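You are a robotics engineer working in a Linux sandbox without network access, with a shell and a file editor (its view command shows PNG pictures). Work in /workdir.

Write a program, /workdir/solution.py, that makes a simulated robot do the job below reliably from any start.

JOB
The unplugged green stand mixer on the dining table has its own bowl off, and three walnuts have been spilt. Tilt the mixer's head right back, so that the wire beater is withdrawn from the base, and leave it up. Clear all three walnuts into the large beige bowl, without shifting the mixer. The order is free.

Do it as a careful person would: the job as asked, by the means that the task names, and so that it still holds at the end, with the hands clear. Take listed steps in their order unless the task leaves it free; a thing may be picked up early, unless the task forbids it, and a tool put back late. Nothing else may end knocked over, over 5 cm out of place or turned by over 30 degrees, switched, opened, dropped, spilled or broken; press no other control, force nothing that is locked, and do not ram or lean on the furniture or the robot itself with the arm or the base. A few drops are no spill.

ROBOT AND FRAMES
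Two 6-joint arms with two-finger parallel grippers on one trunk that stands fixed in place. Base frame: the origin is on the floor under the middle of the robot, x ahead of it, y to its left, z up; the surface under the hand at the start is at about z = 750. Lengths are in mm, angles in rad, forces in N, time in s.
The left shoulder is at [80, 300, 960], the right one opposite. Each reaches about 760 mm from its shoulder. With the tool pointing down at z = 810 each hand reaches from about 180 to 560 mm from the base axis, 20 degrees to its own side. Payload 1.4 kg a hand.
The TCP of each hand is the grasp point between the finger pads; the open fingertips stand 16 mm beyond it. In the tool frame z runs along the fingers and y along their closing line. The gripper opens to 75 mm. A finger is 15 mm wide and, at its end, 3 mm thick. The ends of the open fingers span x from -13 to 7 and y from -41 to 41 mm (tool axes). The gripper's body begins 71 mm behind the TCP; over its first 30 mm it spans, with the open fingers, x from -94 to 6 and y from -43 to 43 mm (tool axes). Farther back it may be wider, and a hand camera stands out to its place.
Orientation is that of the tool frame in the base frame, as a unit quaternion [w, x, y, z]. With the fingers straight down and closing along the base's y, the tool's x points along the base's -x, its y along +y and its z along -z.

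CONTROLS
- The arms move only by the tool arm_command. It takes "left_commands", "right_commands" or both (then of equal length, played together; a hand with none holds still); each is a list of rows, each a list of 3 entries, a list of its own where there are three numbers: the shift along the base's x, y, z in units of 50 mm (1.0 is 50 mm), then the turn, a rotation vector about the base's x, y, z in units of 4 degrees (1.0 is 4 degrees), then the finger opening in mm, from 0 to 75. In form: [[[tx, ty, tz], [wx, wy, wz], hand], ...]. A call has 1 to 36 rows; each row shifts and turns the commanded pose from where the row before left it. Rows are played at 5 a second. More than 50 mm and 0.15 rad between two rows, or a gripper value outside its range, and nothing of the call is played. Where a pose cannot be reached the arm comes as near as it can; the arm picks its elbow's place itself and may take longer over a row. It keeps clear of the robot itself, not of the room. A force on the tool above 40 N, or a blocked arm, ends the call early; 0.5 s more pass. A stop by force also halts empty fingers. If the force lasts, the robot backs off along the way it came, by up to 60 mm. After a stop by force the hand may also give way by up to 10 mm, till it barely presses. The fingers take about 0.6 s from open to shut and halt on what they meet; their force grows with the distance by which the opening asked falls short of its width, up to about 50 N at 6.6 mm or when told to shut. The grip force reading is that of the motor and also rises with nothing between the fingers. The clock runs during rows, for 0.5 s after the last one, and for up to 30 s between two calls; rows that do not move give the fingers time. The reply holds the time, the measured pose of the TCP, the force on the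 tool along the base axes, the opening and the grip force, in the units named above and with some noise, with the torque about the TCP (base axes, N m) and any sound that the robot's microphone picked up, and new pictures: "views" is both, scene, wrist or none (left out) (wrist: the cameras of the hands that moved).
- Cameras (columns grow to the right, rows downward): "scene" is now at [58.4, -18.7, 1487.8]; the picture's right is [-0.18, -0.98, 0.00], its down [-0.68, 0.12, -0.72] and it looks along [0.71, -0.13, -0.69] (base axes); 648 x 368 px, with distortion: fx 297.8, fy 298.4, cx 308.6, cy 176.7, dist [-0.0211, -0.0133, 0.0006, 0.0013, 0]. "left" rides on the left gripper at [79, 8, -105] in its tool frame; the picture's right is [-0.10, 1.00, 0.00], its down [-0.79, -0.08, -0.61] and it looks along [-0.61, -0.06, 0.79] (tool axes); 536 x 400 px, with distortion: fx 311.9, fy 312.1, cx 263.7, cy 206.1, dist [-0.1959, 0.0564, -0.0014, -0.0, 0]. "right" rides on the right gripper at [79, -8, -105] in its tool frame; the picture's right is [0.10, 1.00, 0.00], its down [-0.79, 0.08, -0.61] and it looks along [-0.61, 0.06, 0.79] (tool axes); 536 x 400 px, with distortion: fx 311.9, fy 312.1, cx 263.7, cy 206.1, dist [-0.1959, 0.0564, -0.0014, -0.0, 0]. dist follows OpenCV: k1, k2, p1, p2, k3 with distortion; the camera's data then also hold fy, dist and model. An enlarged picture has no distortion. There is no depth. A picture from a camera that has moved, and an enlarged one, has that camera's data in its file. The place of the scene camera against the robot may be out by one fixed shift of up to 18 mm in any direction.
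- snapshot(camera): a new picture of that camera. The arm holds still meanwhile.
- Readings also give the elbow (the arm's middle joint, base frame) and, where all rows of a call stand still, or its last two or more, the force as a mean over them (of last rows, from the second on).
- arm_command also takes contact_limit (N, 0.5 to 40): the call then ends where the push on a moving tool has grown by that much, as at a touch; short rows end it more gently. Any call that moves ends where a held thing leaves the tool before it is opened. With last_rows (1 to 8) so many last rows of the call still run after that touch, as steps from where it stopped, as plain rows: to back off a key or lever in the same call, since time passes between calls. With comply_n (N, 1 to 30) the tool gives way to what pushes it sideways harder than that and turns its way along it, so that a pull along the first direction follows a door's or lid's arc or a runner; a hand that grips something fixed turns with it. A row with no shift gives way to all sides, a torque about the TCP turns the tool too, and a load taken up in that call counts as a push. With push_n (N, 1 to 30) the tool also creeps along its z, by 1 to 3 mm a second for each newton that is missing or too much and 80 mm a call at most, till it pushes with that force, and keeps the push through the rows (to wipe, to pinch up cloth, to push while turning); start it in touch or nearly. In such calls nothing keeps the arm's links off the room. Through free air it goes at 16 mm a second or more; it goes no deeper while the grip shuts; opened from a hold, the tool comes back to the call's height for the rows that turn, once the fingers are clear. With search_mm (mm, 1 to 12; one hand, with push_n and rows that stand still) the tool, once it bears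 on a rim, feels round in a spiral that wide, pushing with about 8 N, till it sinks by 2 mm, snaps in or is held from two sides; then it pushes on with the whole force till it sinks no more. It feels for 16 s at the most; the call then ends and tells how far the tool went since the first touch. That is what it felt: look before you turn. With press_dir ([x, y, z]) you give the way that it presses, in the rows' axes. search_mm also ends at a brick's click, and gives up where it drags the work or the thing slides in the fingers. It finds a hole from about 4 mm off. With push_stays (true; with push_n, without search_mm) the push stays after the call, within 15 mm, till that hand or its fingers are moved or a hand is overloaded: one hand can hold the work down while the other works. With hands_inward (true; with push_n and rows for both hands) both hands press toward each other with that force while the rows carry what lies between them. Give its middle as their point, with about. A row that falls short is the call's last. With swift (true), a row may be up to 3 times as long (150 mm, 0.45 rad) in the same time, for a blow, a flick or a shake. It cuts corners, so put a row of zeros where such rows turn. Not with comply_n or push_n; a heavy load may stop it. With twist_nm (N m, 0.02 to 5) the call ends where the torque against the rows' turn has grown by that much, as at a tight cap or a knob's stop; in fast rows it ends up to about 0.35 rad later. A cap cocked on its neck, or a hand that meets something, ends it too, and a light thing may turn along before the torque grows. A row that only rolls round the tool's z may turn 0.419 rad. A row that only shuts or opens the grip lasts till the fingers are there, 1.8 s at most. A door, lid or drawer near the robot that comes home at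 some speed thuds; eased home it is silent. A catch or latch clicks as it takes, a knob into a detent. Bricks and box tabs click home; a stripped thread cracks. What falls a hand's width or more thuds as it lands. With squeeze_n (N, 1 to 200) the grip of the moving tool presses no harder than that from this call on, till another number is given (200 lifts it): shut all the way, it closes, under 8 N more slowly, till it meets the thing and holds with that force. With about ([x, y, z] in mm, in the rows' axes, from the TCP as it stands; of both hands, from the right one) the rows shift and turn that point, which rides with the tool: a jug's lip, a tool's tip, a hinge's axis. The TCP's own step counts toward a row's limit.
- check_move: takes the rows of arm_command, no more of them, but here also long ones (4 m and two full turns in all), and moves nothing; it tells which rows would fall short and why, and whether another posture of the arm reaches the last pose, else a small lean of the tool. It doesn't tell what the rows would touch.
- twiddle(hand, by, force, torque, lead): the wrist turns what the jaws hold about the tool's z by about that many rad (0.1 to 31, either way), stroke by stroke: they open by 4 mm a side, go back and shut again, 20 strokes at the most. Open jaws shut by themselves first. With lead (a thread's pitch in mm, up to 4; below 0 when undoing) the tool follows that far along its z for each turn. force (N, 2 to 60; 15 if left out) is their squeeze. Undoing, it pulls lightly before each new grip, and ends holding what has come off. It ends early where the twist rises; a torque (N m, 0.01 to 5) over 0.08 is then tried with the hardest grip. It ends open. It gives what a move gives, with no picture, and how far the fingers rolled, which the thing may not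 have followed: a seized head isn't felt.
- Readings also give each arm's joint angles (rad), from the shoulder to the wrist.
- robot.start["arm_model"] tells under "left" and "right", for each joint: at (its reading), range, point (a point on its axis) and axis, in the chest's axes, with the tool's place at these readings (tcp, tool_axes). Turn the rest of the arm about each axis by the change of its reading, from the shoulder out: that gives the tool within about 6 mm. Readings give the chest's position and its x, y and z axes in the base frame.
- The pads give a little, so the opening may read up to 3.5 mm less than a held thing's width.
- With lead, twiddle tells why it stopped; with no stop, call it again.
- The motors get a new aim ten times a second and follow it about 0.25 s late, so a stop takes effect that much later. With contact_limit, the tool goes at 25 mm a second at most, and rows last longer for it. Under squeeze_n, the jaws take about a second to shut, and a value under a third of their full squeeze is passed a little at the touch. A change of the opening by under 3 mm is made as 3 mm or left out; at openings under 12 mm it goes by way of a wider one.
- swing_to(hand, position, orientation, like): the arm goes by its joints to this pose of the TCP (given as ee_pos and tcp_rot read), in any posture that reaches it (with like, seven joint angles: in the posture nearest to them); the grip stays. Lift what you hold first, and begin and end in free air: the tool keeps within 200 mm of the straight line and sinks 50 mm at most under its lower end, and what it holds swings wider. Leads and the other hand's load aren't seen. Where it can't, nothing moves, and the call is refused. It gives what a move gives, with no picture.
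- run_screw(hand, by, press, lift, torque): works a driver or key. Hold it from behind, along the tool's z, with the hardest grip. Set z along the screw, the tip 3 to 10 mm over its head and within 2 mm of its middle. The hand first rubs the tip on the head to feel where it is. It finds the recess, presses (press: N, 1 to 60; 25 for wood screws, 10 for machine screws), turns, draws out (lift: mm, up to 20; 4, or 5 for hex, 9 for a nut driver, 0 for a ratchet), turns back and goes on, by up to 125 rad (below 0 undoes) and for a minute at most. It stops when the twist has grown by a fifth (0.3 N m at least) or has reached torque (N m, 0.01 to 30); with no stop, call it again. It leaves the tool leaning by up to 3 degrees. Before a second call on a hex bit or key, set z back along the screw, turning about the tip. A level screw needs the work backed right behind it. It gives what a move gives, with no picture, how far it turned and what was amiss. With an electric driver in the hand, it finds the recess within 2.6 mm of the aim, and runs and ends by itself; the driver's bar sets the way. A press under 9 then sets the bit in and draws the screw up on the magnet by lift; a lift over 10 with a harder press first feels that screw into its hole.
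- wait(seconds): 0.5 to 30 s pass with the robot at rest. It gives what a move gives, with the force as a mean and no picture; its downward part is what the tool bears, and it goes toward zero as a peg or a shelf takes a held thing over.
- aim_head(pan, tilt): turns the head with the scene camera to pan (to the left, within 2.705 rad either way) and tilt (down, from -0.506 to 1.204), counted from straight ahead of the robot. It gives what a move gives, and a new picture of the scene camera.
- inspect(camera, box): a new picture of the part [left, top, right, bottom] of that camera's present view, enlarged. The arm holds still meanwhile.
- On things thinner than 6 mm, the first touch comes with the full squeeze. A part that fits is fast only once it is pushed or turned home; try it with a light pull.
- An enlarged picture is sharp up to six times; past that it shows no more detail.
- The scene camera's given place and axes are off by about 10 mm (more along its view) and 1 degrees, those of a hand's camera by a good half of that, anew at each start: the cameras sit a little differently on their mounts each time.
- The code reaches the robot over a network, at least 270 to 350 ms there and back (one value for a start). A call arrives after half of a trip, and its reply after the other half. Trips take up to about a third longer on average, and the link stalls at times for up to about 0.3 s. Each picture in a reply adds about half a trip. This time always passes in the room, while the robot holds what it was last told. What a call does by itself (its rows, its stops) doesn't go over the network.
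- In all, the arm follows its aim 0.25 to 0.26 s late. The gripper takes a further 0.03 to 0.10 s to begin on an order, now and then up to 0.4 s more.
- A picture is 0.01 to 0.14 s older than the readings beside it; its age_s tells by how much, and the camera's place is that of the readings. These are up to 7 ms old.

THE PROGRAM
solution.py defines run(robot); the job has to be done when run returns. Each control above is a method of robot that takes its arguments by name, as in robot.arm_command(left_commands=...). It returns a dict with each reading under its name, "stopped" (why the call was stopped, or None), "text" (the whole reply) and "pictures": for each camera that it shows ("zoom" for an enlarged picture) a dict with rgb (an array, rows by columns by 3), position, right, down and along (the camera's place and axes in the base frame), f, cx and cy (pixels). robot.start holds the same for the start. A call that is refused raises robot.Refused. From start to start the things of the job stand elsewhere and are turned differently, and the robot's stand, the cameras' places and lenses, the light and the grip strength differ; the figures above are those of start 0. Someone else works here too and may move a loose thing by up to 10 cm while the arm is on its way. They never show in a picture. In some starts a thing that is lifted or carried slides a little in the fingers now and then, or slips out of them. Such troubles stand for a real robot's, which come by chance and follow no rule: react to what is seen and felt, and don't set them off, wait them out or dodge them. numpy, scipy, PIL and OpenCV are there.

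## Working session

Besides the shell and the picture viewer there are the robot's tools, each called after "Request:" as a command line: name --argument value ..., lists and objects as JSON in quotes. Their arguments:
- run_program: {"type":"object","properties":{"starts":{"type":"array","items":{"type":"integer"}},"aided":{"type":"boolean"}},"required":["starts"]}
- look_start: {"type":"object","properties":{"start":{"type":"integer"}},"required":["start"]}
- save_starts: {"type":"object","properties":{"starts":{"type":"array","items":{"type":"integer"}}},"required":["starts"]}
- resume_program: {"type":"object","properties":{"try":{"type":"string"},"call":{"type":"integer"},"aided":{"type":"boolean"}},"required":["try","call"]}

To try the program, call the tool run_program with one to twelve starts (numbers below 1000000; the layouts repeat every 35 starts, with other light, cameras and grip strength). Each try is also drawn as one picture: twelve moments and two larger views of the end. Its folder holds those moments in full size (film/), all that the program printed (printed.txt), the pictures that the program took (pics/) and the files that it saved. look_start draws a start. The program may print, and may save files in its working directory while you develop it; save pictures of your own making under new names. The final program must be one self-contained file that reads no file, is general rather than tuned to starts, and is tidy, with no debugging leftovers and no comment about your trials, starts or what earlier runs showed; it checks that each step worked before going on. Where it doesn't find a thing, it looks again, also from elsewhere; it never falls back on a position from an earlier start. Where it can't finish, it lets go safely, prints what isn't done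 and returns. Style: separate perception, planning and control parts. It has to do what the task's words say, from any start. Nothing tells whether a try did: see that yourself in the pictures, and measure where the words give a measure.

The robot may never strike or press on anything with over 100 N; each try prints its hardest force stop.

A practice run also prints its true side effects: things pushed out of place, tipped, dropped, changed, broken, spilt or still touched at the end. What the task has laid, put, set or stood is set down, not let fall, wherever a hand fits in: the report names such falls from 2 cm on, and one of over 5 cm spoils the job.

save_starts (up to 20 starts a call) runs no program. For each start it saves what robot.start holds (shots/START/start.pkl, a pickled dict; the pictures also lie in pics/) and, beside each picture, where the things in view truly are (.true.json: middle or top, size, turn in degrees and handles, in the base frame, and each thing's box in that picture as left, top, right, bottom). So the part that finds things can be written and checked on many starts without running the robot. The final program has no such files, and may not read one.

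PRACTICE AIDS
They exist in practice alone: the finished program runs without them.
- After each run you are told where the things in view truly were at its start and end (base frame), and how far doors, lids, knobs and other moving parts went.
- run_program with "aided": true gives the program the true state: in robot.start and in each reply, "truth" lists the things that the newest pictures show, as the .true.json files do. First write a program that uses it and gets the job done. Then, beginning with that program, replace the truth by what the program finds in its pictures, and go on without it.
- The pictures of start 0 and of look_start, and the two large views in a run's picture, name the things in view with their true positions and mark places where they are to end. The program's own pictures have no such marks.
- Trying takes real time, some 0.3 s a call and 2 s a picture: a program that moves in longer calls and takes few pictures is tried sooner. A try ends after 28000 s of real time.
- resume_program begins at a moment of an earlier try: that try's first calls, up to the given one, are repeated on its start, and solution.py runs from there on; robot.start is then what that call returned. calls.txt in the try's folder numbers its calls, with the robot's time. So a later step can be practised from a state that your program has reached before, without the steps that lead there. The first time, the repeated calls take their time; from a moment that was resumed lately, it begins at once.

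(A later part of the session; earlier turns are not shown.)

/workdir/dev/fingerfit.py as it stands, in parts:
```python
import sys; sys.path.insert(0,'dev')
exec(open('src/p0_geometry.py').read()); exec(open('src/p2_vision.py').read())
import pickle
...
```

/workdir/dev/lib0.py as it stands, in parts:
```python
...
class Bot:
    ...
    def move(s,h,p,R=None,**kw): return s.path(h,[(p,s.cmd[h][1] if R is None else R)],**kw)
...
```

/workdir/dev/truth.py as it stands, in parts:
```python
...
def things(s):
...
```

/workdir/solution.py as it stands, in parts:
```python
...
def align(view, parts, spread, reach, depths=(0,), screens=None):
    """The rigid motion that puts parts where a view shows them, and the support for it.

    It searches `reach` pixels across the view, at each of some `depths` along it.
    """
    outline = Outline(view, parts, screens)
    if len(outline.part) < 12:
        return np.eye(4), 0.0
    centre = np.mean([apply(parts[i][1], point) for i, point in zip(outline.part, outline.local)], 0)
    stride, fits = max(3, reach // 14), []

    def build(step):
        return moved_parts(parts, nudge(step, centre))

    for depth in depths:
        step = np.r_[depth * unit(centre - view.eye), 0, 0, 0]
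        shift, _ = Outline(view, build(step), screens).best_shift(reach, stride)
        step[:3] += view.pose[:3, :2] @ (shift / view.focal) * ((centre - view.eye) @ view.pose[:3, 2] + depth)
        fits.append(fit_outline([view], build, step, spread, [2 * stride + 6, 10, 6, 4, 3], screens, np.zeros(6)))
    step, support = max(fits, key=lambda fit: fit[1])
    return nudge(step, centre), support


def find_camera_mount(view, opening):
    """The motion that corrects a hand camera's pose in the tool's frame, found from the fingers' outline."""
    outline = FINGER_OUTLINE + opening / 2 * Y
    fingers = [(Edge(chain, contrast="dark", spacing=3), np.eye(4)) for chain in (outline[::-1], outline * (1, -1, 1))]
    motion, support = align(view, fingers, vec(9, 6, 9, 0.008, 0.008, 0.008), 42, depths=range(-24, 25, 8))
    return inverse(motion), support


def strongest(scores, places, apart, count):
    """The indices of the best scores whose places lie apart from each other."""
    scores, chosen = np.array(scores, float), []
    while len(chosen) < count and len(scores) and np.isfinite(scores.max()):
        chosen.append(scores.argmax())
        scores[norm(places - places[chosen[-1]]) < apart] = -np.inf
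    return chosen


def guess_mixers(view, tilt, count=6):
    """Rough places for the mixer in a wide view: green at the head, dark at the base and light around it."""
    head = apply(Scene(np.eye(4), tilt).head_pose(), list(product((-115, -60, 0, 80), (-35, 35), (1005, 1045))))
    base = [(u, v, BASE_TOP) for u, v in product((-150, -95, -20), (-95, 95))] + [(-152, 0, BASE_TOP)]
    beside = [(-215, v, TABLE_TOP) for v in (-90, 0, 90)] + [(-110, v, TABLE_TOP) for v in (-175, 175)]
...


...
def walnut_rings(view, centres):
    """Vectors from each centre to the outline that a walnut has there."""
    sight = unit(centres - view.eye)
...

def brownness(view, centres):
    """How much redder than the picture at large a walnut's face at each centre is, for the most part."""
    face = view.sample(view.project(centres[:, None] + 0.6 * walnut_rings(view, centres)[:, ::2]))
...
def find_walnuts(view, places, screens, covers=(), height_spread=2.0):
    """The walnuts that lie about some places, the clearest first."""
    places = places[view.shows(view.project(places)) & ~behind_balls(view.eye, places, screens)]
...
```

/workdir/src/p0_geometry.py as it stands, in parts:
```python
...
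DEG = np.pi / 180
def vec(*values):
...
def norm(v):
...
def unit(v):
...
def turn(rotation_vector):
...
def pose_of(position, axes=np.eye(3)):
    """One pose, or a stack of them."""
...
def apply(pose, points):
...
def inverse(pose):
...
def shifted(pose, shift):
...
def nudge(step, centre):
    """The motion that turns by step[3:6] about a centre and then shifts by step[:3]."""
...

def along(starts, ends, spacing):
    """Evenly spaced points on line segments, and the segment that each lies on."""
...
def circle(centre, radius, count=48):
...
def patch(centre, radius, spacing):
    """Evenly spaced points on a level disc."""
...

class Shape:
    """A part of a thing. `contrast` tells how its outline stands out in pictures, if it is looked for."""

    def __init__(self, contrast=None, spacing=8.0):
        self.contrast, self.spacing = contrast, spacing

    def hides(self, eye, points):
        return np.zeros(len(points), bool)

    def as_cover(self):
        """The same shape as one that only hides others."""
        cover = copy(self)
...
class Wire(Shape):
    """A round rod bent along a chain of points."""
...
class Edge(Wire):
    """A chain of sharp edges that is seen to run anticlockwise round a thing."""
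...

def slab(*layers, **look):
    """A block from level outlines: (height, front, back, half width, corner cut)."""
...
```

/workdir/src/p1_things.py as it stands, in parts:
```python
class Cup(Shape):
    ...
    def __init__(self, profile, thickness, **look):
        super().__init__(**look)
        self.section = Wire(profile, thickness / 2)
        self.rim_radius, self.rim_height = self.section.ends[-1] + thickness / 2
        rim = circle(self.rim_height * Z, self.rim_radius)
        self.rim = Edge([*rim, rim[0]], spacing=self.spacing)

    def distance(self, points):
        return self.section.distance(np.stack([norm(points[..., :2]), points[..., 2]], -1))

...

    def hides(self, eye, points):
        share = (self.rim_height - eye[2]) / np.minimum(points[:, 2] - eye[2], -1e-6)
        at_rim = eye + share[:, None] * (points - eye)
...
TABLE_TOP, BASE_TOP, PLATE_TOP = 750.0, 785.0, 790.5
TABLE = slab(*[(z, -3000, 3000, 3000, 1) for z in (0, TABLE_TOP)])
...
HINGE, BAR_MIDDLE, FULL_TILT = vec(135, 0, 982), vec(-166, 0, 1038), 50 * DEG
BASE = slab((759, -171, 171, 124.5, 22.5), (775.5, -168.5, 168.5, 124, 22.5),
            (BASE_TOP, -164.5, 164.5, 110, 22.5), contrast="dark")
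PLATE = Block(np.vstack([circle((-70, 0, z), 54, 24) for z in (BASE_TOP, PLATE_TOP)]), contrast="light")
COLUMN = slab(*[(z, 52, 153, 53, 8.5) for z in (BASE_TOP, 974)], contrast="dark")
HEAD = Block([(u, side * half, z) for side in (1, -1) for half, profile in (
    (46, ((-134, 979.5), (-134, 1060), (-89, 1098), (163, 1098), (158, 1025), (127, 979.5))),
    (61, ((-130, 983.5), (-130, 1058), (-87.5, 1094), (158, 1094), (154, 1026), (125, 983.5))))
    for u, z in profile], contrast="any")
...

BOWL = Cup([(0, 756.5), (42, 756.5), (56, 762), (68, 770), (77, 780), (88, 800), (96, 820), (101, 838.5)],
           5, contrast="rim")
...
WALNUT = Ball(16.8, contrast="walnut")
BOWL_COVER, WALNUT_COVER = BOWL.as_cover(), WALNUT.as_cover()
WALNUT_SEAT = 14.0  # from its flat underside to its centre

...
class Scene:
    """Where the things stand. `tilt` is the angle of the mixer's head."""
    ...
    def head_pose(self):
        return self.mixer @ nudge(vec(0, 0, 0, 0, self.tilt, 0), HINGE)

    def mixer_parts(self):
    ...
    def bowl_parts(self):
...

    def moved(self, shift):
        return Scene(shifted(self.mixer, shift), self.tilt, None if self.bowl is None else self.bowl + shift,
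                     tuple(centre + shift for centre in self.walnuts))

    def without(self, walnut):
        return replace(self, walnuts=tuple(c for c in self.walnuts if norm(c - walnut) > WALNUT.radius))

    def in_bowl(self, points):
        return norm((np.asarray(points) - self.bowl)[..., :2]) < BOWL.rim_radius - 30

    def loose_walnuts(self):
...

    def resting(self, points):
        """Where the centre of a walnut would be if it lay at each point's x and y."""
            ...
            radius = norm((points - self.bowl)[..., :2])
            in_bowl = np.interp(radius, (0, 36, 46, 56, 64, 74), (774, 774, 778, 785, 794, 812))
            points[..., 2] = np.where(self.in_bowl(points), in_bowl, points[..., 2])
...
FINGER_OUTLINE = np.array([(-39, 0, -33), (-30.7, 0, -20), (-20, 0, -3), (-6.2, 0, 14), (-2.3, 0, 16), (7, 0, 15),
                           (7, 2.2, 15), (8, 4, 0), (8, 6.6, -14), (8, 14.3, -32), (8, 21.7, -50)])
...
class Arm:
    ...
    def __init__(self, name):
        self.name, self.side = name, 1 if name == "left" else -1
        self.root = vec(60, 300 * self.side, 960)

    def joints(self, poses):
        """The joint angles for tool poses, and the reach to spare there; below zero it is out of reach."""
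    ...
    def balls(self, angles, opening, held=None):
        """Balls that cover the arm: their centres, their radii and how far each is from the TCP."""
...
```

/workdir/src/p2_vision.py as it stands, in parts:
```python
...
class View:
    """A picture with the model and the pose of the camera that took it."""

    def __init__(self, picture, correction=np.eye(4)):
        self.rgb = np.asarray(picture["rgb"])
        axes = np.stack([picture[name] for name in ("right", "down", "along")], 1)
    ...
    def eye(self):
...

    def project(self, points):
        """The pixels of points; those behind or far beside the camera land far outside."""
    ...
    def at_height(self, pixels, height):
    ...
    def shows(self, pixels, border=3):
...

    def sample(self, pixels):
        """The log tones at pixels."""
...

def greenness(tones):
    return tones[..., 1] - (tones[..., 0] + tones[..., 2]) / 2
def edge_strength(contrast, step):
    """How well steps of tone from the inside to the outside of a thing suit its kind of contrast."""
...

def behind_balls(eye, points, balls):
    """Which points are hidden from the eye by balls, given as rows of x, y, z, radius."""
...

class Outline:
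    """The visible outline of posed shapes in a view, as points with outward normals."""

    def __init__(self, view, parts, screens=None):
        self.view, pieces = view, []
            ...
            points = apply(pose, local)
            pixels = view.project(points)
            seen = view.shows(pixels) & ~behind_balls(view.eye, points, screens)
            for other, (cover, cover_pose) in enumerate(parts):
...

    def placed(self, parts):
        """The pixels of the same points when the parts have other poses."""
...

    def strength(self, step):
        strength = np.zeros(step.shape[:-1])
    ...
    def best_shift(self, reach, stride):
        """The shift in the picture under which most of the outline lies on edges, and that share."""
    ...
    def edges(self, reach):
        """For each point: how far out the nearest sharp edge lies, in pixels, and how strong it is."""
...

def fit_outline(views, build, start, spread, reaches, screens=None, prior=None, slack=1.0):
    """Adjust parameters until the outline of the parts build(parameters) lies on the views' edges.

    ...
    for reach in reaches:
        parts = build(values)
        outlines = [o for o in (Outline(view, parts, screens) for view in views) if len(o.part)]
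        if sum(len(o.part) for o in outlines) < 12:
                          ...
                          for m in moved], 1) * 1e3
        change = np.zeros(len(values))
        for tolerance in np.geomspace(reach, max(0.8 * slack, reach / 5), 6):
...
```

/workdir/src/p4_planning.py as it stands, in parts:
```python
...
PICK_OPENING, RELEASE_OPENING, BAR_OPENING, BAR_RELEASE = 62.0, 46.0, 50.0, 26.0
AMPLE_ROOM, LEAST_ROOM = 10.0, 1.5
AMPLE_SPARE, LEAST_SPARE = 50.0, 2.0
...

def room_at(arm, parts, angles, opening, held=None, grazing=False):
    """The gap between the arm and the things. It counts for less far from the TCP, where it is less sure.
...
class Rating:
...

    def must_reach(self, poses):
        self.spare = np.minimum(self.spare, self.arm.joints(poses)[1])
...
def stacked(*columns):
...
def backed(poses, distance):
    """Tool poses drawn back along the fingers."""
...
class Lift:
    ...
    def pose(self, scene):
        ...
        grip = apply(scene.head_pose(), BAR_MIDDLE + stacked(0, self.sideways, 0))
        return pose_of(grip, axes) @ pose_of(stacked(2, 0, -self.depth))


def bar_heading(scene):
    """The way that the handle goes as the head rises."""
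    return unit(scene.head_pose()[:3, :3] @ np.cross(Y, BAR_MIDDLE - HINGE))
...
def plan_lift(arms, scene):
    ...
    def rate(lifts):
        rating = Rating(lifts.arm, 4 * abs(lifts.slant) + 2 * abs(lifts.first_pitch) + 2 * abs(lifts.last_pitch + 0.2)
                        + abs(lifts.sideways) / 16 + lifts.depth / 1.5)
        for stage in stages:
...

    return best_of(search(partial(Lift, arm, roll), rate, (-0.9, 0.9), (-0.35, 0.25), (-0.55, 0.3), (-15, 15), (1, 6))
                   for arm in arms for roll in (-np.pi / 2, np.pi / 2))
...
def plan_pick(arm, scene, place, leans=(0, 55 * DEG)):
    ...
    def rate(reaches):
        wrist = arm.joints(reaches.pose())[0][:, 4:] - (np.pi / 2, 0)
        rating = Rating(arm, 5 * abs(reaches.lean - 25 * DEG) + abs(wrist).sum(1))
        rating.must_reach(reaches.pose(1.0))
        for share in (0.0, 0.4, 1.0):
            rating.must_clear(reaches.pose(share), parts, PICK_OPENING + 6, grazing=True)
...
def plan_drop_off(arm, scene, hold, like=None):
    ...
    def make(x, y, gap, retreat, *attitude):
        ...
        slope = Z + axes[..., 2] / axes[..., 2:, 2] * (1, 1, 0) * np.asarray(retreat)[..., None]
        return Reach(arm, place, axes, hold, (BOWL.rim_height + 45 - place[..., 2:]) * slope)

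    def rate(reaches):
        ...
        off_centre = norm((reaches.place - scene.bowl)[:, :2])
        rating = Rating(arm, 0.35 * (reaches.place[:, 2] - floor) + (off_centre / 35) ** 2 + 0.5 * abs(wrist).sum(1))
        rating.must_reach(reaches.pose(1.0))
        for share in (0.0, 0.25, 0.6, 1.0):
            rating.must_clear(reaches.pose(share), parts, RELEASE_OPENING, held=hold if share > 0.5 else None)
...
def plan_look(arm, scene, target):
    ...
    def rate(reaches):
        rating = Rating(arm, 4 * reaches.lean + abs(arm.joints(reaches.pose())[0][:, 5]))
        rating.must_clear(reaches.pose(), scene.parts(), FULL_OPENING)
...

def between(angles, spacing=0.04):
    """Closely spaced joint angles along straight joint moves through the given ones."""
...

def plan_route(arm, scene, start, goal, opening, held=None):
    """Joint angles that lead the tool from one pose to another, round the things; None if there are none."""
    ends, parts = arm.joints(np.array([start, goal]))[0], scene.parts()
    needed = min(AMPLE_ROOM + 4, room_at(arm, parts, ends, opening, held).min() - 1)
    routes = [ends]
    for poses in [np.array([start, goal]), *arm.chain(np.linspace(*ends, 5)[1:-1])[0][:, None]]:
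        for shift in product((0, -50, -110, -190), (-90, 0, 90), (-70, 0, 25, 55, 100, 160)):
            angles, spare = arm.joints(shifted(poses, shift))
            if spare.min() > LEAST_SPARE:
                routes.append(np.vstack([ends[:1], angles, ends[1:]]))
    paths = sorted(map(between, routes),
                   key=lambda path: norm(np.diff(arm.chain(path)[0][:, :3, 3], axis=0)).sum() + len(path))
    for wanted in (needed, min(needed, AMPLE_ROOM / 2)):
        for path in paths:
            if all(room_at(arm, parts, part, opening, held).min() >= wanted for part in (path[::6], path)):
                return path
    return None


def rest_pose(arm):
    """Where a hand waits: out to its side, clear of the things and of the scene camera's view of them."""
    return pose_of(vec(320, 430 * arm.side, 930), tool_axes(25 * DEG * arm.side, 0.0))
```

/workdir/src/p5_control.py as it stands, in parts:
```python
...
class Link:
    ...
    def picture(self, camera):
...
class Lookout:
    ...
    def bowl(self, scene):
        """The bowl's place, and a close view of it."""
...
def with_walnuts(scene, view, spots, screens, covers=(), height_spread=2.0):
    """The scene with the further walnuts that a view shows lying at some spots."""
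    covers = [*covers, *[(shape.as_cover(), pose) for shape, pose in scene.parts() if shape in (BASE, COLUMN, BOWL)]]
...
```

```bash
cd /workdir && cp -r src /tmp/src_old && python3 - <<'E'
import re
def sub(s,a,b):
    assert s.count(a)==1,(a,s.count(a)); return s.replace(a,b)
def cut(s,a,b,new):
    i=s.index(a); j=s.index(b,i) if b else len(s); return s[:i]+new+s[j:]
# ---- geometry
s=open('src/p0_geometry.py').read()
s=cut(s,'class Shape:','    def hides(self, eye, points):\n        return np.zeros','''class Shape:
    """A part of a thing, within `margin` of the box round some points.

    `contrast` tells how its outline stands out in pictures, if it is looked for.
    """

    def __init__(self, points, margin=0.0, contrast=None, spacing=8.0):
        self.low, self.high = np.min(points, 0) - margin, np.max(points, 0) + margin
        self.contrast, self.spacing = contrast, spacing

''')
s=sub(s,'''        super().__init__(**look)
        hull =''','''        super().__init__(corners, **look)
        hull =''')
s=sub(s,'''        super().__init__(**look)
        chain =''','''        super().__init__(chain, radius, **look)
        chain =''')
s=sub(s,'''        super().__init__(**look)
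        self.radius = radius''','''        super().__init__([0 * Z], radius, **look)
        self.radius = radius''')
s=sub(s,'def slab(','''class Screen(Shape):
    """Balls that hide what lies behind them."""

    def __init__(self, centres, radii):
        super().__init__(centres, radii.max())
        self.centres, self.radii = centres, radii

    def hides(self, eye, points):
        offset = self.centres - eye
        reach = unit(points - eye) @ offset.T
        crossed = ((offset * offset).sum(1) - reach ** 2 < self.radii ** 2) & (norm(offset) > self.radii + 15)
        return (crossed & (reach > 0) & (reach < norm(points - eye)[:, None])).any(1)


def slab(''')
s=sub(s,'def along(starts','''def twisted(rotation_vector, centre):
    """The motion that turns about a centre."""
    return nudge(np.r_[0, 0, 0, rotation_vector], centre)


def along(starts''')
open('src/p0_geometry.py','w').write(s)
# ---- things
s=open('src/p1_things.py').read()
s=cut(s,'        super().__init__(**look)\n        self.section','    def distance','''        self.section = Wire(profile, thickness / 2)
        self.rim_radius, self.rim_height = self.section.ends[-1] + thickness / 2
        rim = circle(self.rim_height * Z, self.rim_radius)
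        self.rim = Edge([*rim, rim[0]])
        super().__init__([*rim, self.section.low[1] * Z], **look)

''')
s=sub(s,'(0, 756.5), (42, 756.5), (56, 762)','(0, 754.5), (42, 754.5), (56, 761)')
s=sub(s,'WALNUT_SEAT = 14.0','WALNUT_SEAT = 14.5')
s=sub(s,'nudge(vec(0, 0, 0, 0, self.tilt, 0), HINGE)','twisted(self.tilt * Y, HINGE)')
s=cut(s,'    def moved(self, shift):','    def without','''    def moved(self, shift):
        return Scene(shifted(self.mixer, shift), self.tilt, self.bowl + shift,
                     tuple(centre + shift for centre in self.walnuts))

    def with_bowl_at(self, place):
        """The scene with the bowl, and what is in it, at another place."""
        return replace(self, bowl=place, walnuts=tuple(c + (place - self.bowl) * self.in_bowl(c) for c in self.walnuts))

''')
s=sub(s,'''    def resting(self''','''    def cleared(self):
        """How many walnuts are in the bowl."""
        return len(self.walnuts) - len(self.loose_walnuts())

    def resting(self''')
s=sub(s,"in_bowl = np.interp(radius, (0, 36, 46, 56, 64, 74), (774, 774, 778, 785, 794, 812))","in_bowl = self.bowl[2] + np.interp(radius, (0, 36, 46, 56, 64, 74), (772, 772, 777, 785, 794, 812))")
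s=sub(s,'''        self.root = vec(60, 300 * self.side, 960)
''','''        self.root = vec(60, 300 * self.side, 960)
        self.mishaps = []  # the poses from which a step has failed
''')
open('src/p1_things.py','w').write(s)
# ---- vision
s=open('src/p2_vision.py').read()
s=sub(s,'''    """A picture with the model and the pose of the camera that took it."""

    def __init__(self, picture, correction=np.eye(4)):
        self.rgb = np.asarray(picture["rgb"])''','''    """A picture with the model and the pose of the camera that took it, and the robot's parts that cover some of it.

    Things may show HEIGHT_DOUBT off their known height, and turned by TWIST_DOUBT about the pivot.
    """
    HEIGHT_DOUBT, TWIST_DOUBT = 1.5, 1e-4

    def __init__(self, picture, correction=np.eye(4), covers=(), pivot=0 * Z):
        self.rgb, self.covers, self.pivot = np.asarray(picture["rgb"]), covers, pivot''')
s=sub(s,'''    def project(self, points):''','''    def move(self, motion):
        self.pose, self.covers = motion @ self.pose, moved_parts(self.covers, motion)

    def project(self, points):''')
s=sub(s,'''    def sample(self, pixels):''','''    def sees(self, points, parts=()):
        """Which points are in the picture, and hidden neither by the robot nor by these parts."""
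        seen = self.shows(self.project(points))
        for shape, pose in [*self.covers, *parts]:
            seen[seen] = ~shape.hides(apply(inverse(pose), self.eye), apply(inverse(pose), points[seen]))
        return seen

    def sample(self, pixels):''')
s=sub(s,'''def greenness(''','''class HandView(View):
    """A view from a hand, whose true pose is less sure."""
    HEIGHT_DOUBT, TWIST_DOUBT = 12.0, 0.06


def moved_parts(parts, motion):
    return [(shape, motion @ pose) for shape, pose in parts]


def greenness(''')
s=cut(s,'def behind_balls','class Outline','')
s=sub(s,'def __init__(self, view, parts, screens=None):','def __init__(self, view, parts):')
s=cut(s,'            pixels = view.project(points)\n','            runs = ','''            pixels, seen = view.project(points), view.sees(points, parts[:index] + parts[index + 1:])
''')
s=sub(s,'reaches, screens=None, prior=None','reaches, prior=None')
s=sub(s,'def fit_outline(views, build','def fit_outline(view, build')
s=sub(s,"lies on the views' edges","lies on the view's edges")
s=cut(s,'        parts = build(values)\n','        change = np.zeros','''        outline = Outline(view, build(values))
        if len(outline.part) < 12:
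            return values, 0.0
        offset, strength = outline.edges(reach)
        trust = 0.4 * strength / (strength + 0.2)
        slope = 1e3 * np.stack([outline.outward(build(values + 1e-3 * step)) for step in np.diag(spread)], 1)
''')
s=cut(s,'    def placed(self','    def strength','''    def outward(self, parts):
        """By how many pixels each point moves outward when the parts have other poses."""
        poses = np.array([pose for _, pose in parts])[self.part]
        pixels = self.view.project(np.einsum("nij,nj->ni", poses[:, :3, :3], self.local) + poses[:, :3, 3])
        return ((pixels - self.pixels) * self.normals).sum(1)

''')
s=s.rstrip()+'\n'
open('src/p2_vision.py','w').write(s)
E
cat > src/p3_find.py <<'E'


def align(view, parts, spread, reach, depths=(0,)):
    """The rigid motion that puts parts where a view shows them, and the support for it.

    It searches `reach` pixels across the view, at each of some `depths` along it.
    """
    outline = Outline(view, parts)
    if len(outline.part) < 12:
        return np.eye(4), 0.0
    centre = np.mean([apply(parts[i][1], point) for i, point in zip(outline.part, outline.local)], 0)
    stride, fits = max(3, reach // 14), []

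    def build(step):
        return moved_parts(parts, nudge(step, centre))

    for depth in depths:
        step = np.r_[depth * unit(centre - view.eye), 0, 0, 0]
        shift, _ = Outline(view, build(step)).best_shift(reach, stride)
        step[:3] += view.pose[:3, :2] @ (shift / view.focal) * ((centre - view.eye) @ view.pose[:3, 2] + depth)
        fits.append(fit_outline(view, build, step, spread, [2 * stride + 6, 10, 6, 4, 3], np.zeros(6)))
    step, support = max(fits, key=lambda fit: fit[1])
    return nudge(step, centre), support


def find_camera_mount(view, opening):
    """The motion that corrects a hand camera's pose in the tool's frame, found from the fingers' outline."""
    outline = FINGER_OUTLINE + opening / 2 * Y
    fingers = [(Edge(chain, contrast="dark", spacing=3), np.eye(4)) for chain in (outline[::-1], outline * (1, -1, 1))]
    motion, support = align(view, fingers, vec(9, 6, 9, 0.008, 0.008, 0.008), 42, depths=range(-24, 25, 8))
    return inverse(motion), support


def strongest(scores, places, apart, count):
    """The indices of the best scores whose places lie apart from each other."""
    scores, chosen = np.array(scores, float), []
    while len(chosen) < count and len(scores) and np.isfinite(scores.max()):
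        chosen.append(scores.argmax())
        scores[norm(places - places[chosen[-1]]) < apart] = -np.inf
    return chosen


def guess_mixers(view, tilt, count):
    """Rough places for the mixer in a wide view: green at the head, dark at the base and light around it."""
    head = apply(Scene(np.eye(4), tilt).head_pose(), list(product((-115, -60, 0, 80), (-35, 35), (1005, 1045))))
    base = [(u, v, BASE_TOP) for u, v in product((-150, -95, -20), (-95, 95))] + [(-152, 0, BASE_TOP)]
    beside = [(-215, v, TABLE_TOP) for v in (-90, 0, 90)] + [(-110, v, TABLE_TOP) for v in (-175, 175)]
    places = patch(vec(650, 0, 0), 560, 16)
    yaws, scores = np.arange(-180, 180, 10) * DEG, []
    for yaw in yaws:
        on_head, on_base, on_table = (view.sample(view.project(places[:, None] + np.array(points) @ turn(yaw * Z).T))
                                      for points in (head, base, beside))
        darker = np.median(on_table.mean(-1), 1)[:, None] - on_base.mean(-1)
        scores.append(np.clip(greenness(on_head) / 0.09, 0, 1).mean(1) + np.clip(darker / 0.35, -0.5, 1).mean(1))
    states = np.array([(*place[:2], 100 * yaw) for yaw in yaws for place in places])
    return [Scene(pose_of((*states[i, :2], 0), turn(states[i, 2] / 100 * Z)), tilt)
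            for i in strongest(np.ravel(scores), states, 45, count)]


def fit_mixer(view, scene, camera_doubt):
    """Fit the mixer's place, turn and tilt, and a correction of the camera, to a view. Also gives the support."""
    def state(values):
        return replace(scene, tilt=scene.tilt + values[3],
                       mixer=nudge(vec(*values[:2], 0, 0, 0, values[2]), scene.mixer[:3, 3]) @ scene.mixer)

    def build(values):
        covers = [(BOWL_COVER, pose) for _, pose in scene.bowl_parts()]
        return moved_parts(state(values).mixer_parts() + covers, inverse(nudge(values[4:], view.eye)))

    values, middle = np.zeros(10), apply(scene.mixer, 900 * Z)
    shift, _ = Outline(view, build(values)).best_shift(8, 2)
    values[:2] = (view.at_height(view.project(middle) + shift, middle[2]) - middle)[:2]
    spread = np.r_[60, 60, 0.2, 0.1, camera_doubt * vec(10, 10, 12, DEG, DEG, DEG)]
    values, support = fit_outline(view, build, values, spread, [8, 8, 8, 6, 4, 3])
    return state(values), nudge(values[4:], view.eye), support


def ring_strength(view, centres, radii, contrast, widths):
    """How strong an edge lies along a ring round each centre. `radii` lead from centre to ring."""
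    total = 0
    for width in widths:
        inner, outer = (view.project(centres[:, None] + radii * (1 + side * width)) for side in (-1, 1))
        strength = edge_strength(contrast, view.sample(outer) - view.sample(inner))
        total = total + view.shows(outer) * strength / (strength + 0.25)
    return total.mean(1) / len(widths)


def find_bowl(view, scene, near, radius):
    """The bowl's place within a radius of a point, found from its rim, with the view's twist and the support."""
    places = patch(near, radius, 5)
    places = places[BASE.distance(apply(inverse(scene.mixer), places + BASE_TOP * Z)) > 40]
    scores = ring_strength(view, places + BOWL.rim_height * Z, circle(0, BOWL.rim_radius, 40), "rim", (0.03, 0.07))
    spread = (30, 30, view.HEIGHT_DOUBT, view.TWIST_DOUBT, view.TWIST_DOUBT)
    head, fits = (HEAD.as_cover(), scene.head_pose()), [(near, 0 * Z, 0.0)]

    def build(values):
        return [(BOWL, twisted(vec(*values[3:], 0), view.pivot) @ pose_of(values[:3])), head]

    for i in strongest(scores, places, 15, 10):
        size = view.focal[0] * BOWL.rim_radius / norm(places[i] + BOWL.rim_height * Z - view.eye)
        reaches = [max(least, int(size / part)) for least, part in ((8, 7), (7, 10), (5, 16), (4, 30), (3, 50))]
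        values, support = fit_outline(view, build, np.r_[places[i], 0, 0], spread, reaches, slack=max(1.0, size / 130))
        seen = len(Outline(view, build(values)).part) / len(BOWL.outline(view.eye)[0])
        fits.append((values[:3], vec(*values[3:], 0), support * min(1.0, seen / 0.5)))
    return max(fits, key=lambda fit: fit[2])


def walnut_rings(view, centres):
    """Vectors from each centre to the outline that a walnut has there."""
    sight = unit(centres - view.eye)
    across = unit(np.cross(sight, view.pose[:3, 1]))
    return circle(0, WALNUT.radius, 20)[:, :2] @ np.stack([across, np.cross(sight, across)], 1)


def brownness(view, centres):
    """How much redder than the picture at large a walnut's face at each centre is, for the most part."""
    face = view.sample(view.project(centres[:, None] + 0.6 * walnut_rings(view, centres)[:, ::2]))
    return np.median(face[..., 0] - face[..., 1], axis=1)


def find_walnuts(view, places, covers=()):
    """The walnuts that lie about some places, the clearest first."""
    places = places[view.sees(places)]
    places = places[brownness(view, places) > 0.03] if len(places) else places
    if not len(places):
        return []
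    scores = ring_strength(view, places, walnut_rings(view, places), "walnut", (0.08, 0.2))
    directions = unit(places - view.eye) * norm(places - view.eye).mean()
    found = []

    def build(centre):
        return [(WALNUT, pose_of(centre)), *covers, *[(WALNUT_COVER, pose_of(other)) for other in found]]

    for i in strongest(np.where(scores > 0.2, scores, -np.inf), directions, 18, 8):
        size = view.focal[0] * WALNUT.radius / norm(places[i] - view.eye)
        reaches = [max(least, int(size / part)) for least, part in ((4, 3), (4, 3), (4, 4), (3, 6))]
        centre, support = fit_outline(view, build, places[i], (15, 15, view.HEIGHT_DOUBT), reaches,
                                      slack=max(1.0, size / 18))
        seen = len(Outline(view, build(centre)).part) / len(WALNUT.outline(view.eye)[0])
        if (support > 0.7 and seen > 0.4 and brownness(view, centre[None])[0] > 0.055
                and all(norm(centre - other) > 24 for other in found)):
            found.append(centre)
    return found


def with_walnuts(scene, view, spots):
    """The scene with the further walnuts that a view shows lying at some spots."""
    covers = [(shape.as_cover(), pose) for shape, pose in scene.parts() if shape in (BASE, COLUMN, BOWL)]
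    found = find_walnuts(view, scene.resting(spots), covers)
    new = [centre for centre in found if all(norm(centre - known) > 24 for known in scene.walnuts)]
    return replace(scene, walnuts=(*scene.walnuts, *new))
E
python3 - <<'E'
def sub(s,a,b):
    assert s.count(a)==1,(a,s.count(a)); return s.replace(a,b)
def cut(s,a,b,new):
    i=s.index(a); j=s.index(b,i) if b else len(s); return s[:i]+new+s[j:]
s=open('/workdir/src/p4_planning.py').read()
s=sub(s,'AMPLE_ROOM, LEAST_ROOM = 10.0, 1.5','ROUTE_ROOM, AMPLE_ROOM, LEAST_ROOM = 24.0, 10.0, 1.5')
s=cut(s,'def room_at','    def must_reach','''def room_at(arm, parts, angles, opening, held=None, grazing=False, ample=AMPLE_ROOM):
    """The gap between the arm and the things, up to `ample`. Far from the TCP it is less sure, and counts for less.

    With `grazing`, the fingertips may come down to the level surfaces that a walnut can lie on.
    """
    centres, radii, distances = arm.balls(angles, opening, held)
    doubt = 1 + np.minimum(distances, 180) / 80
    margin = radii + ample * doubt
    gap = np.broadcast_to(margin, centres.shape[:-1]).copy()
    for shape, pose in parts:
        local = apply(inverse(pose), centres)
        near = np.nonzero(np.maximum(shape.low - local, local - shape.high).max(-1) < margin)
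        credit = 14 * (distances[near[-1]] < 55) if grazing and shape in (TABLE, BASE, PLATE) else 0
        gap[near] = np.minimum(gap[near], shape.distance(local[near]) + credit)
    return ((gap - radii) / doubt).min(-1)


class Rating:
    """Weighs candidate moves by their cost and by the room and the reach that they have to spare.

    A move costs more if its `entry`, the pose that it starts from, is like that of one that has failed.
    """

    def __init__(self, arm, entry, cost):
        self.arm, self.cost, self.spare = arm, cost, np.minimum(arm.joints(entry)[1], AMPLE_SPARE)
        self.room = np.full(len(cost), AMPLE_ROOM)
        for mishap in arm.mishaps:
            apart = ((entry - mishap) ** 2).sum(-2)
            self.cost = self.cost + 5 * np.exp(-apart[:, 3] / 60 ** 2 - 8 * apart[:, :3].sum(1))

''')
s=sub(s,'''        return pose_of(grip, axes) @ pose_of(stacked(2, 0, -self.depth))
''','''        return pose_of(grip, axes) @ pose_of(stacked(2, 0, -self.depth))

    def entry(self, scene):
        return backed(self.pose(scene), 110)
''')
s=sub(s,'''        rating = Rating(lifts.arm, 4 * abs(lifts.slant) + 2 * abs(lifts.first_pitch) + 2 * abs(lifts.last_pitch + 0.2)
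                        + abs(lifts.sideways) / 16 + lifts.depth / 1.5)''','''        pitches = abs(lifts.first_pitch) + abs(lifts.last_pitch + 0.2)
        rating = Rating(lifts.arm, lifts.entry(scene),
                        4 * abs(lifts.slant) + 2 * pitches + abs(lifts.sideways) / 16 + abs(lifts.depth - 3) / 1.5)''')
s=sub(s,"(-15, 15), (1, 6))","(-15, 15), (3, 7))")
s=sub(s,'''        rating = Rating(arm, 5 * abs(reaches.lean - 25 * DEG) + abs(wrist).sum(1))
        rating.must_reach(reaches.pose(1.0))
''','''        rating = Rating(arm, reaches.pose(1.0), 5 * abs(reaches.lean - 25 * DEG) + abs(wrist).sum(1))
''')
s=sub(s,"(BOWL.rim_height + 45 - place[..., 2:])","(scene.bowl[2] + BOWL.rim_height + 50 - place[..., 2:])")
s=sub(s,'''        rating = Rating(arm, 0.35 * (reaches.place[:, 2] - floor) + (off_centre / 35) ** 2 + 0.5 * abs(wrist).sum(1))
        rating.must_reach(reaches.pose(1.0))
''','''        rating = Rating(arm, reaches.pose(1.0),
                        0.35 * (reaches.place[:, 2] - floor) + (off_centre / 35) ** 2 + 0.5 * abs(wrist).sum(1))
''')
s=sub(s,"Rating(arm, 4 * reaches.lean + abs(","Rating(arm, reaches.pose(), 4 * reaches.lean + abs(")
s=sub(s,"spacing=0.04","spacing=0.025")
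s=cut(s,'def plan_route','def rest_pose','''def plan_route(arm, scene, start, goal, opening, held=None):
    """Joint angles that lead the tool from one pose to another, by a short way that keeps well clear of the things."""
    ends, parts = arm.joints(np.array([start, goal]))[0], scene.parts()
    needed = min(AMPLE_ROOM / 2, room_at(arm, parts, ends, opening, held).min() - 1)
    routes = [ends]
    for poses in [np.array([start, goal]), *arm.chain(np.linspace(*ends, 5)[1:-1])[0][:, None]]:
        for shift in product((0, -50, -110, -190), (-90, 0, 90), (-70, 0, 25, 55, 100, 160)):
            angles, spare = arm.joints(shifted(poses, shift))
            if spare.min() > LEAST_SPARE:
                routes.append(np.vstack([ends[:1], angles, ends[1:]]))

    def steps(path):
        return norm(np.gradient(arm.chain(path)[0][:, :3, 3], axis=0)) + 2

    best, least_cost = None, np.inf
    for path in sorted(map(between, routes), key=lambda path: steps(path).sum()):
        if steps(path).sum() > least_cost:
            break
        room = room_at(arm, parts, path, opening, held, ample=ROUTE_ROOM)
        cost = steps(path) @ (1 + 25 * (1 - room / ROUTE_ROOM) ** 2)
        if room.min() >= needed and cost < least_cost:
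            best, least_cost = path, cost
    return best


''')
open('/workdir/src/p4_planning.py','w').write(s)
E
```

```text
(no output)
```

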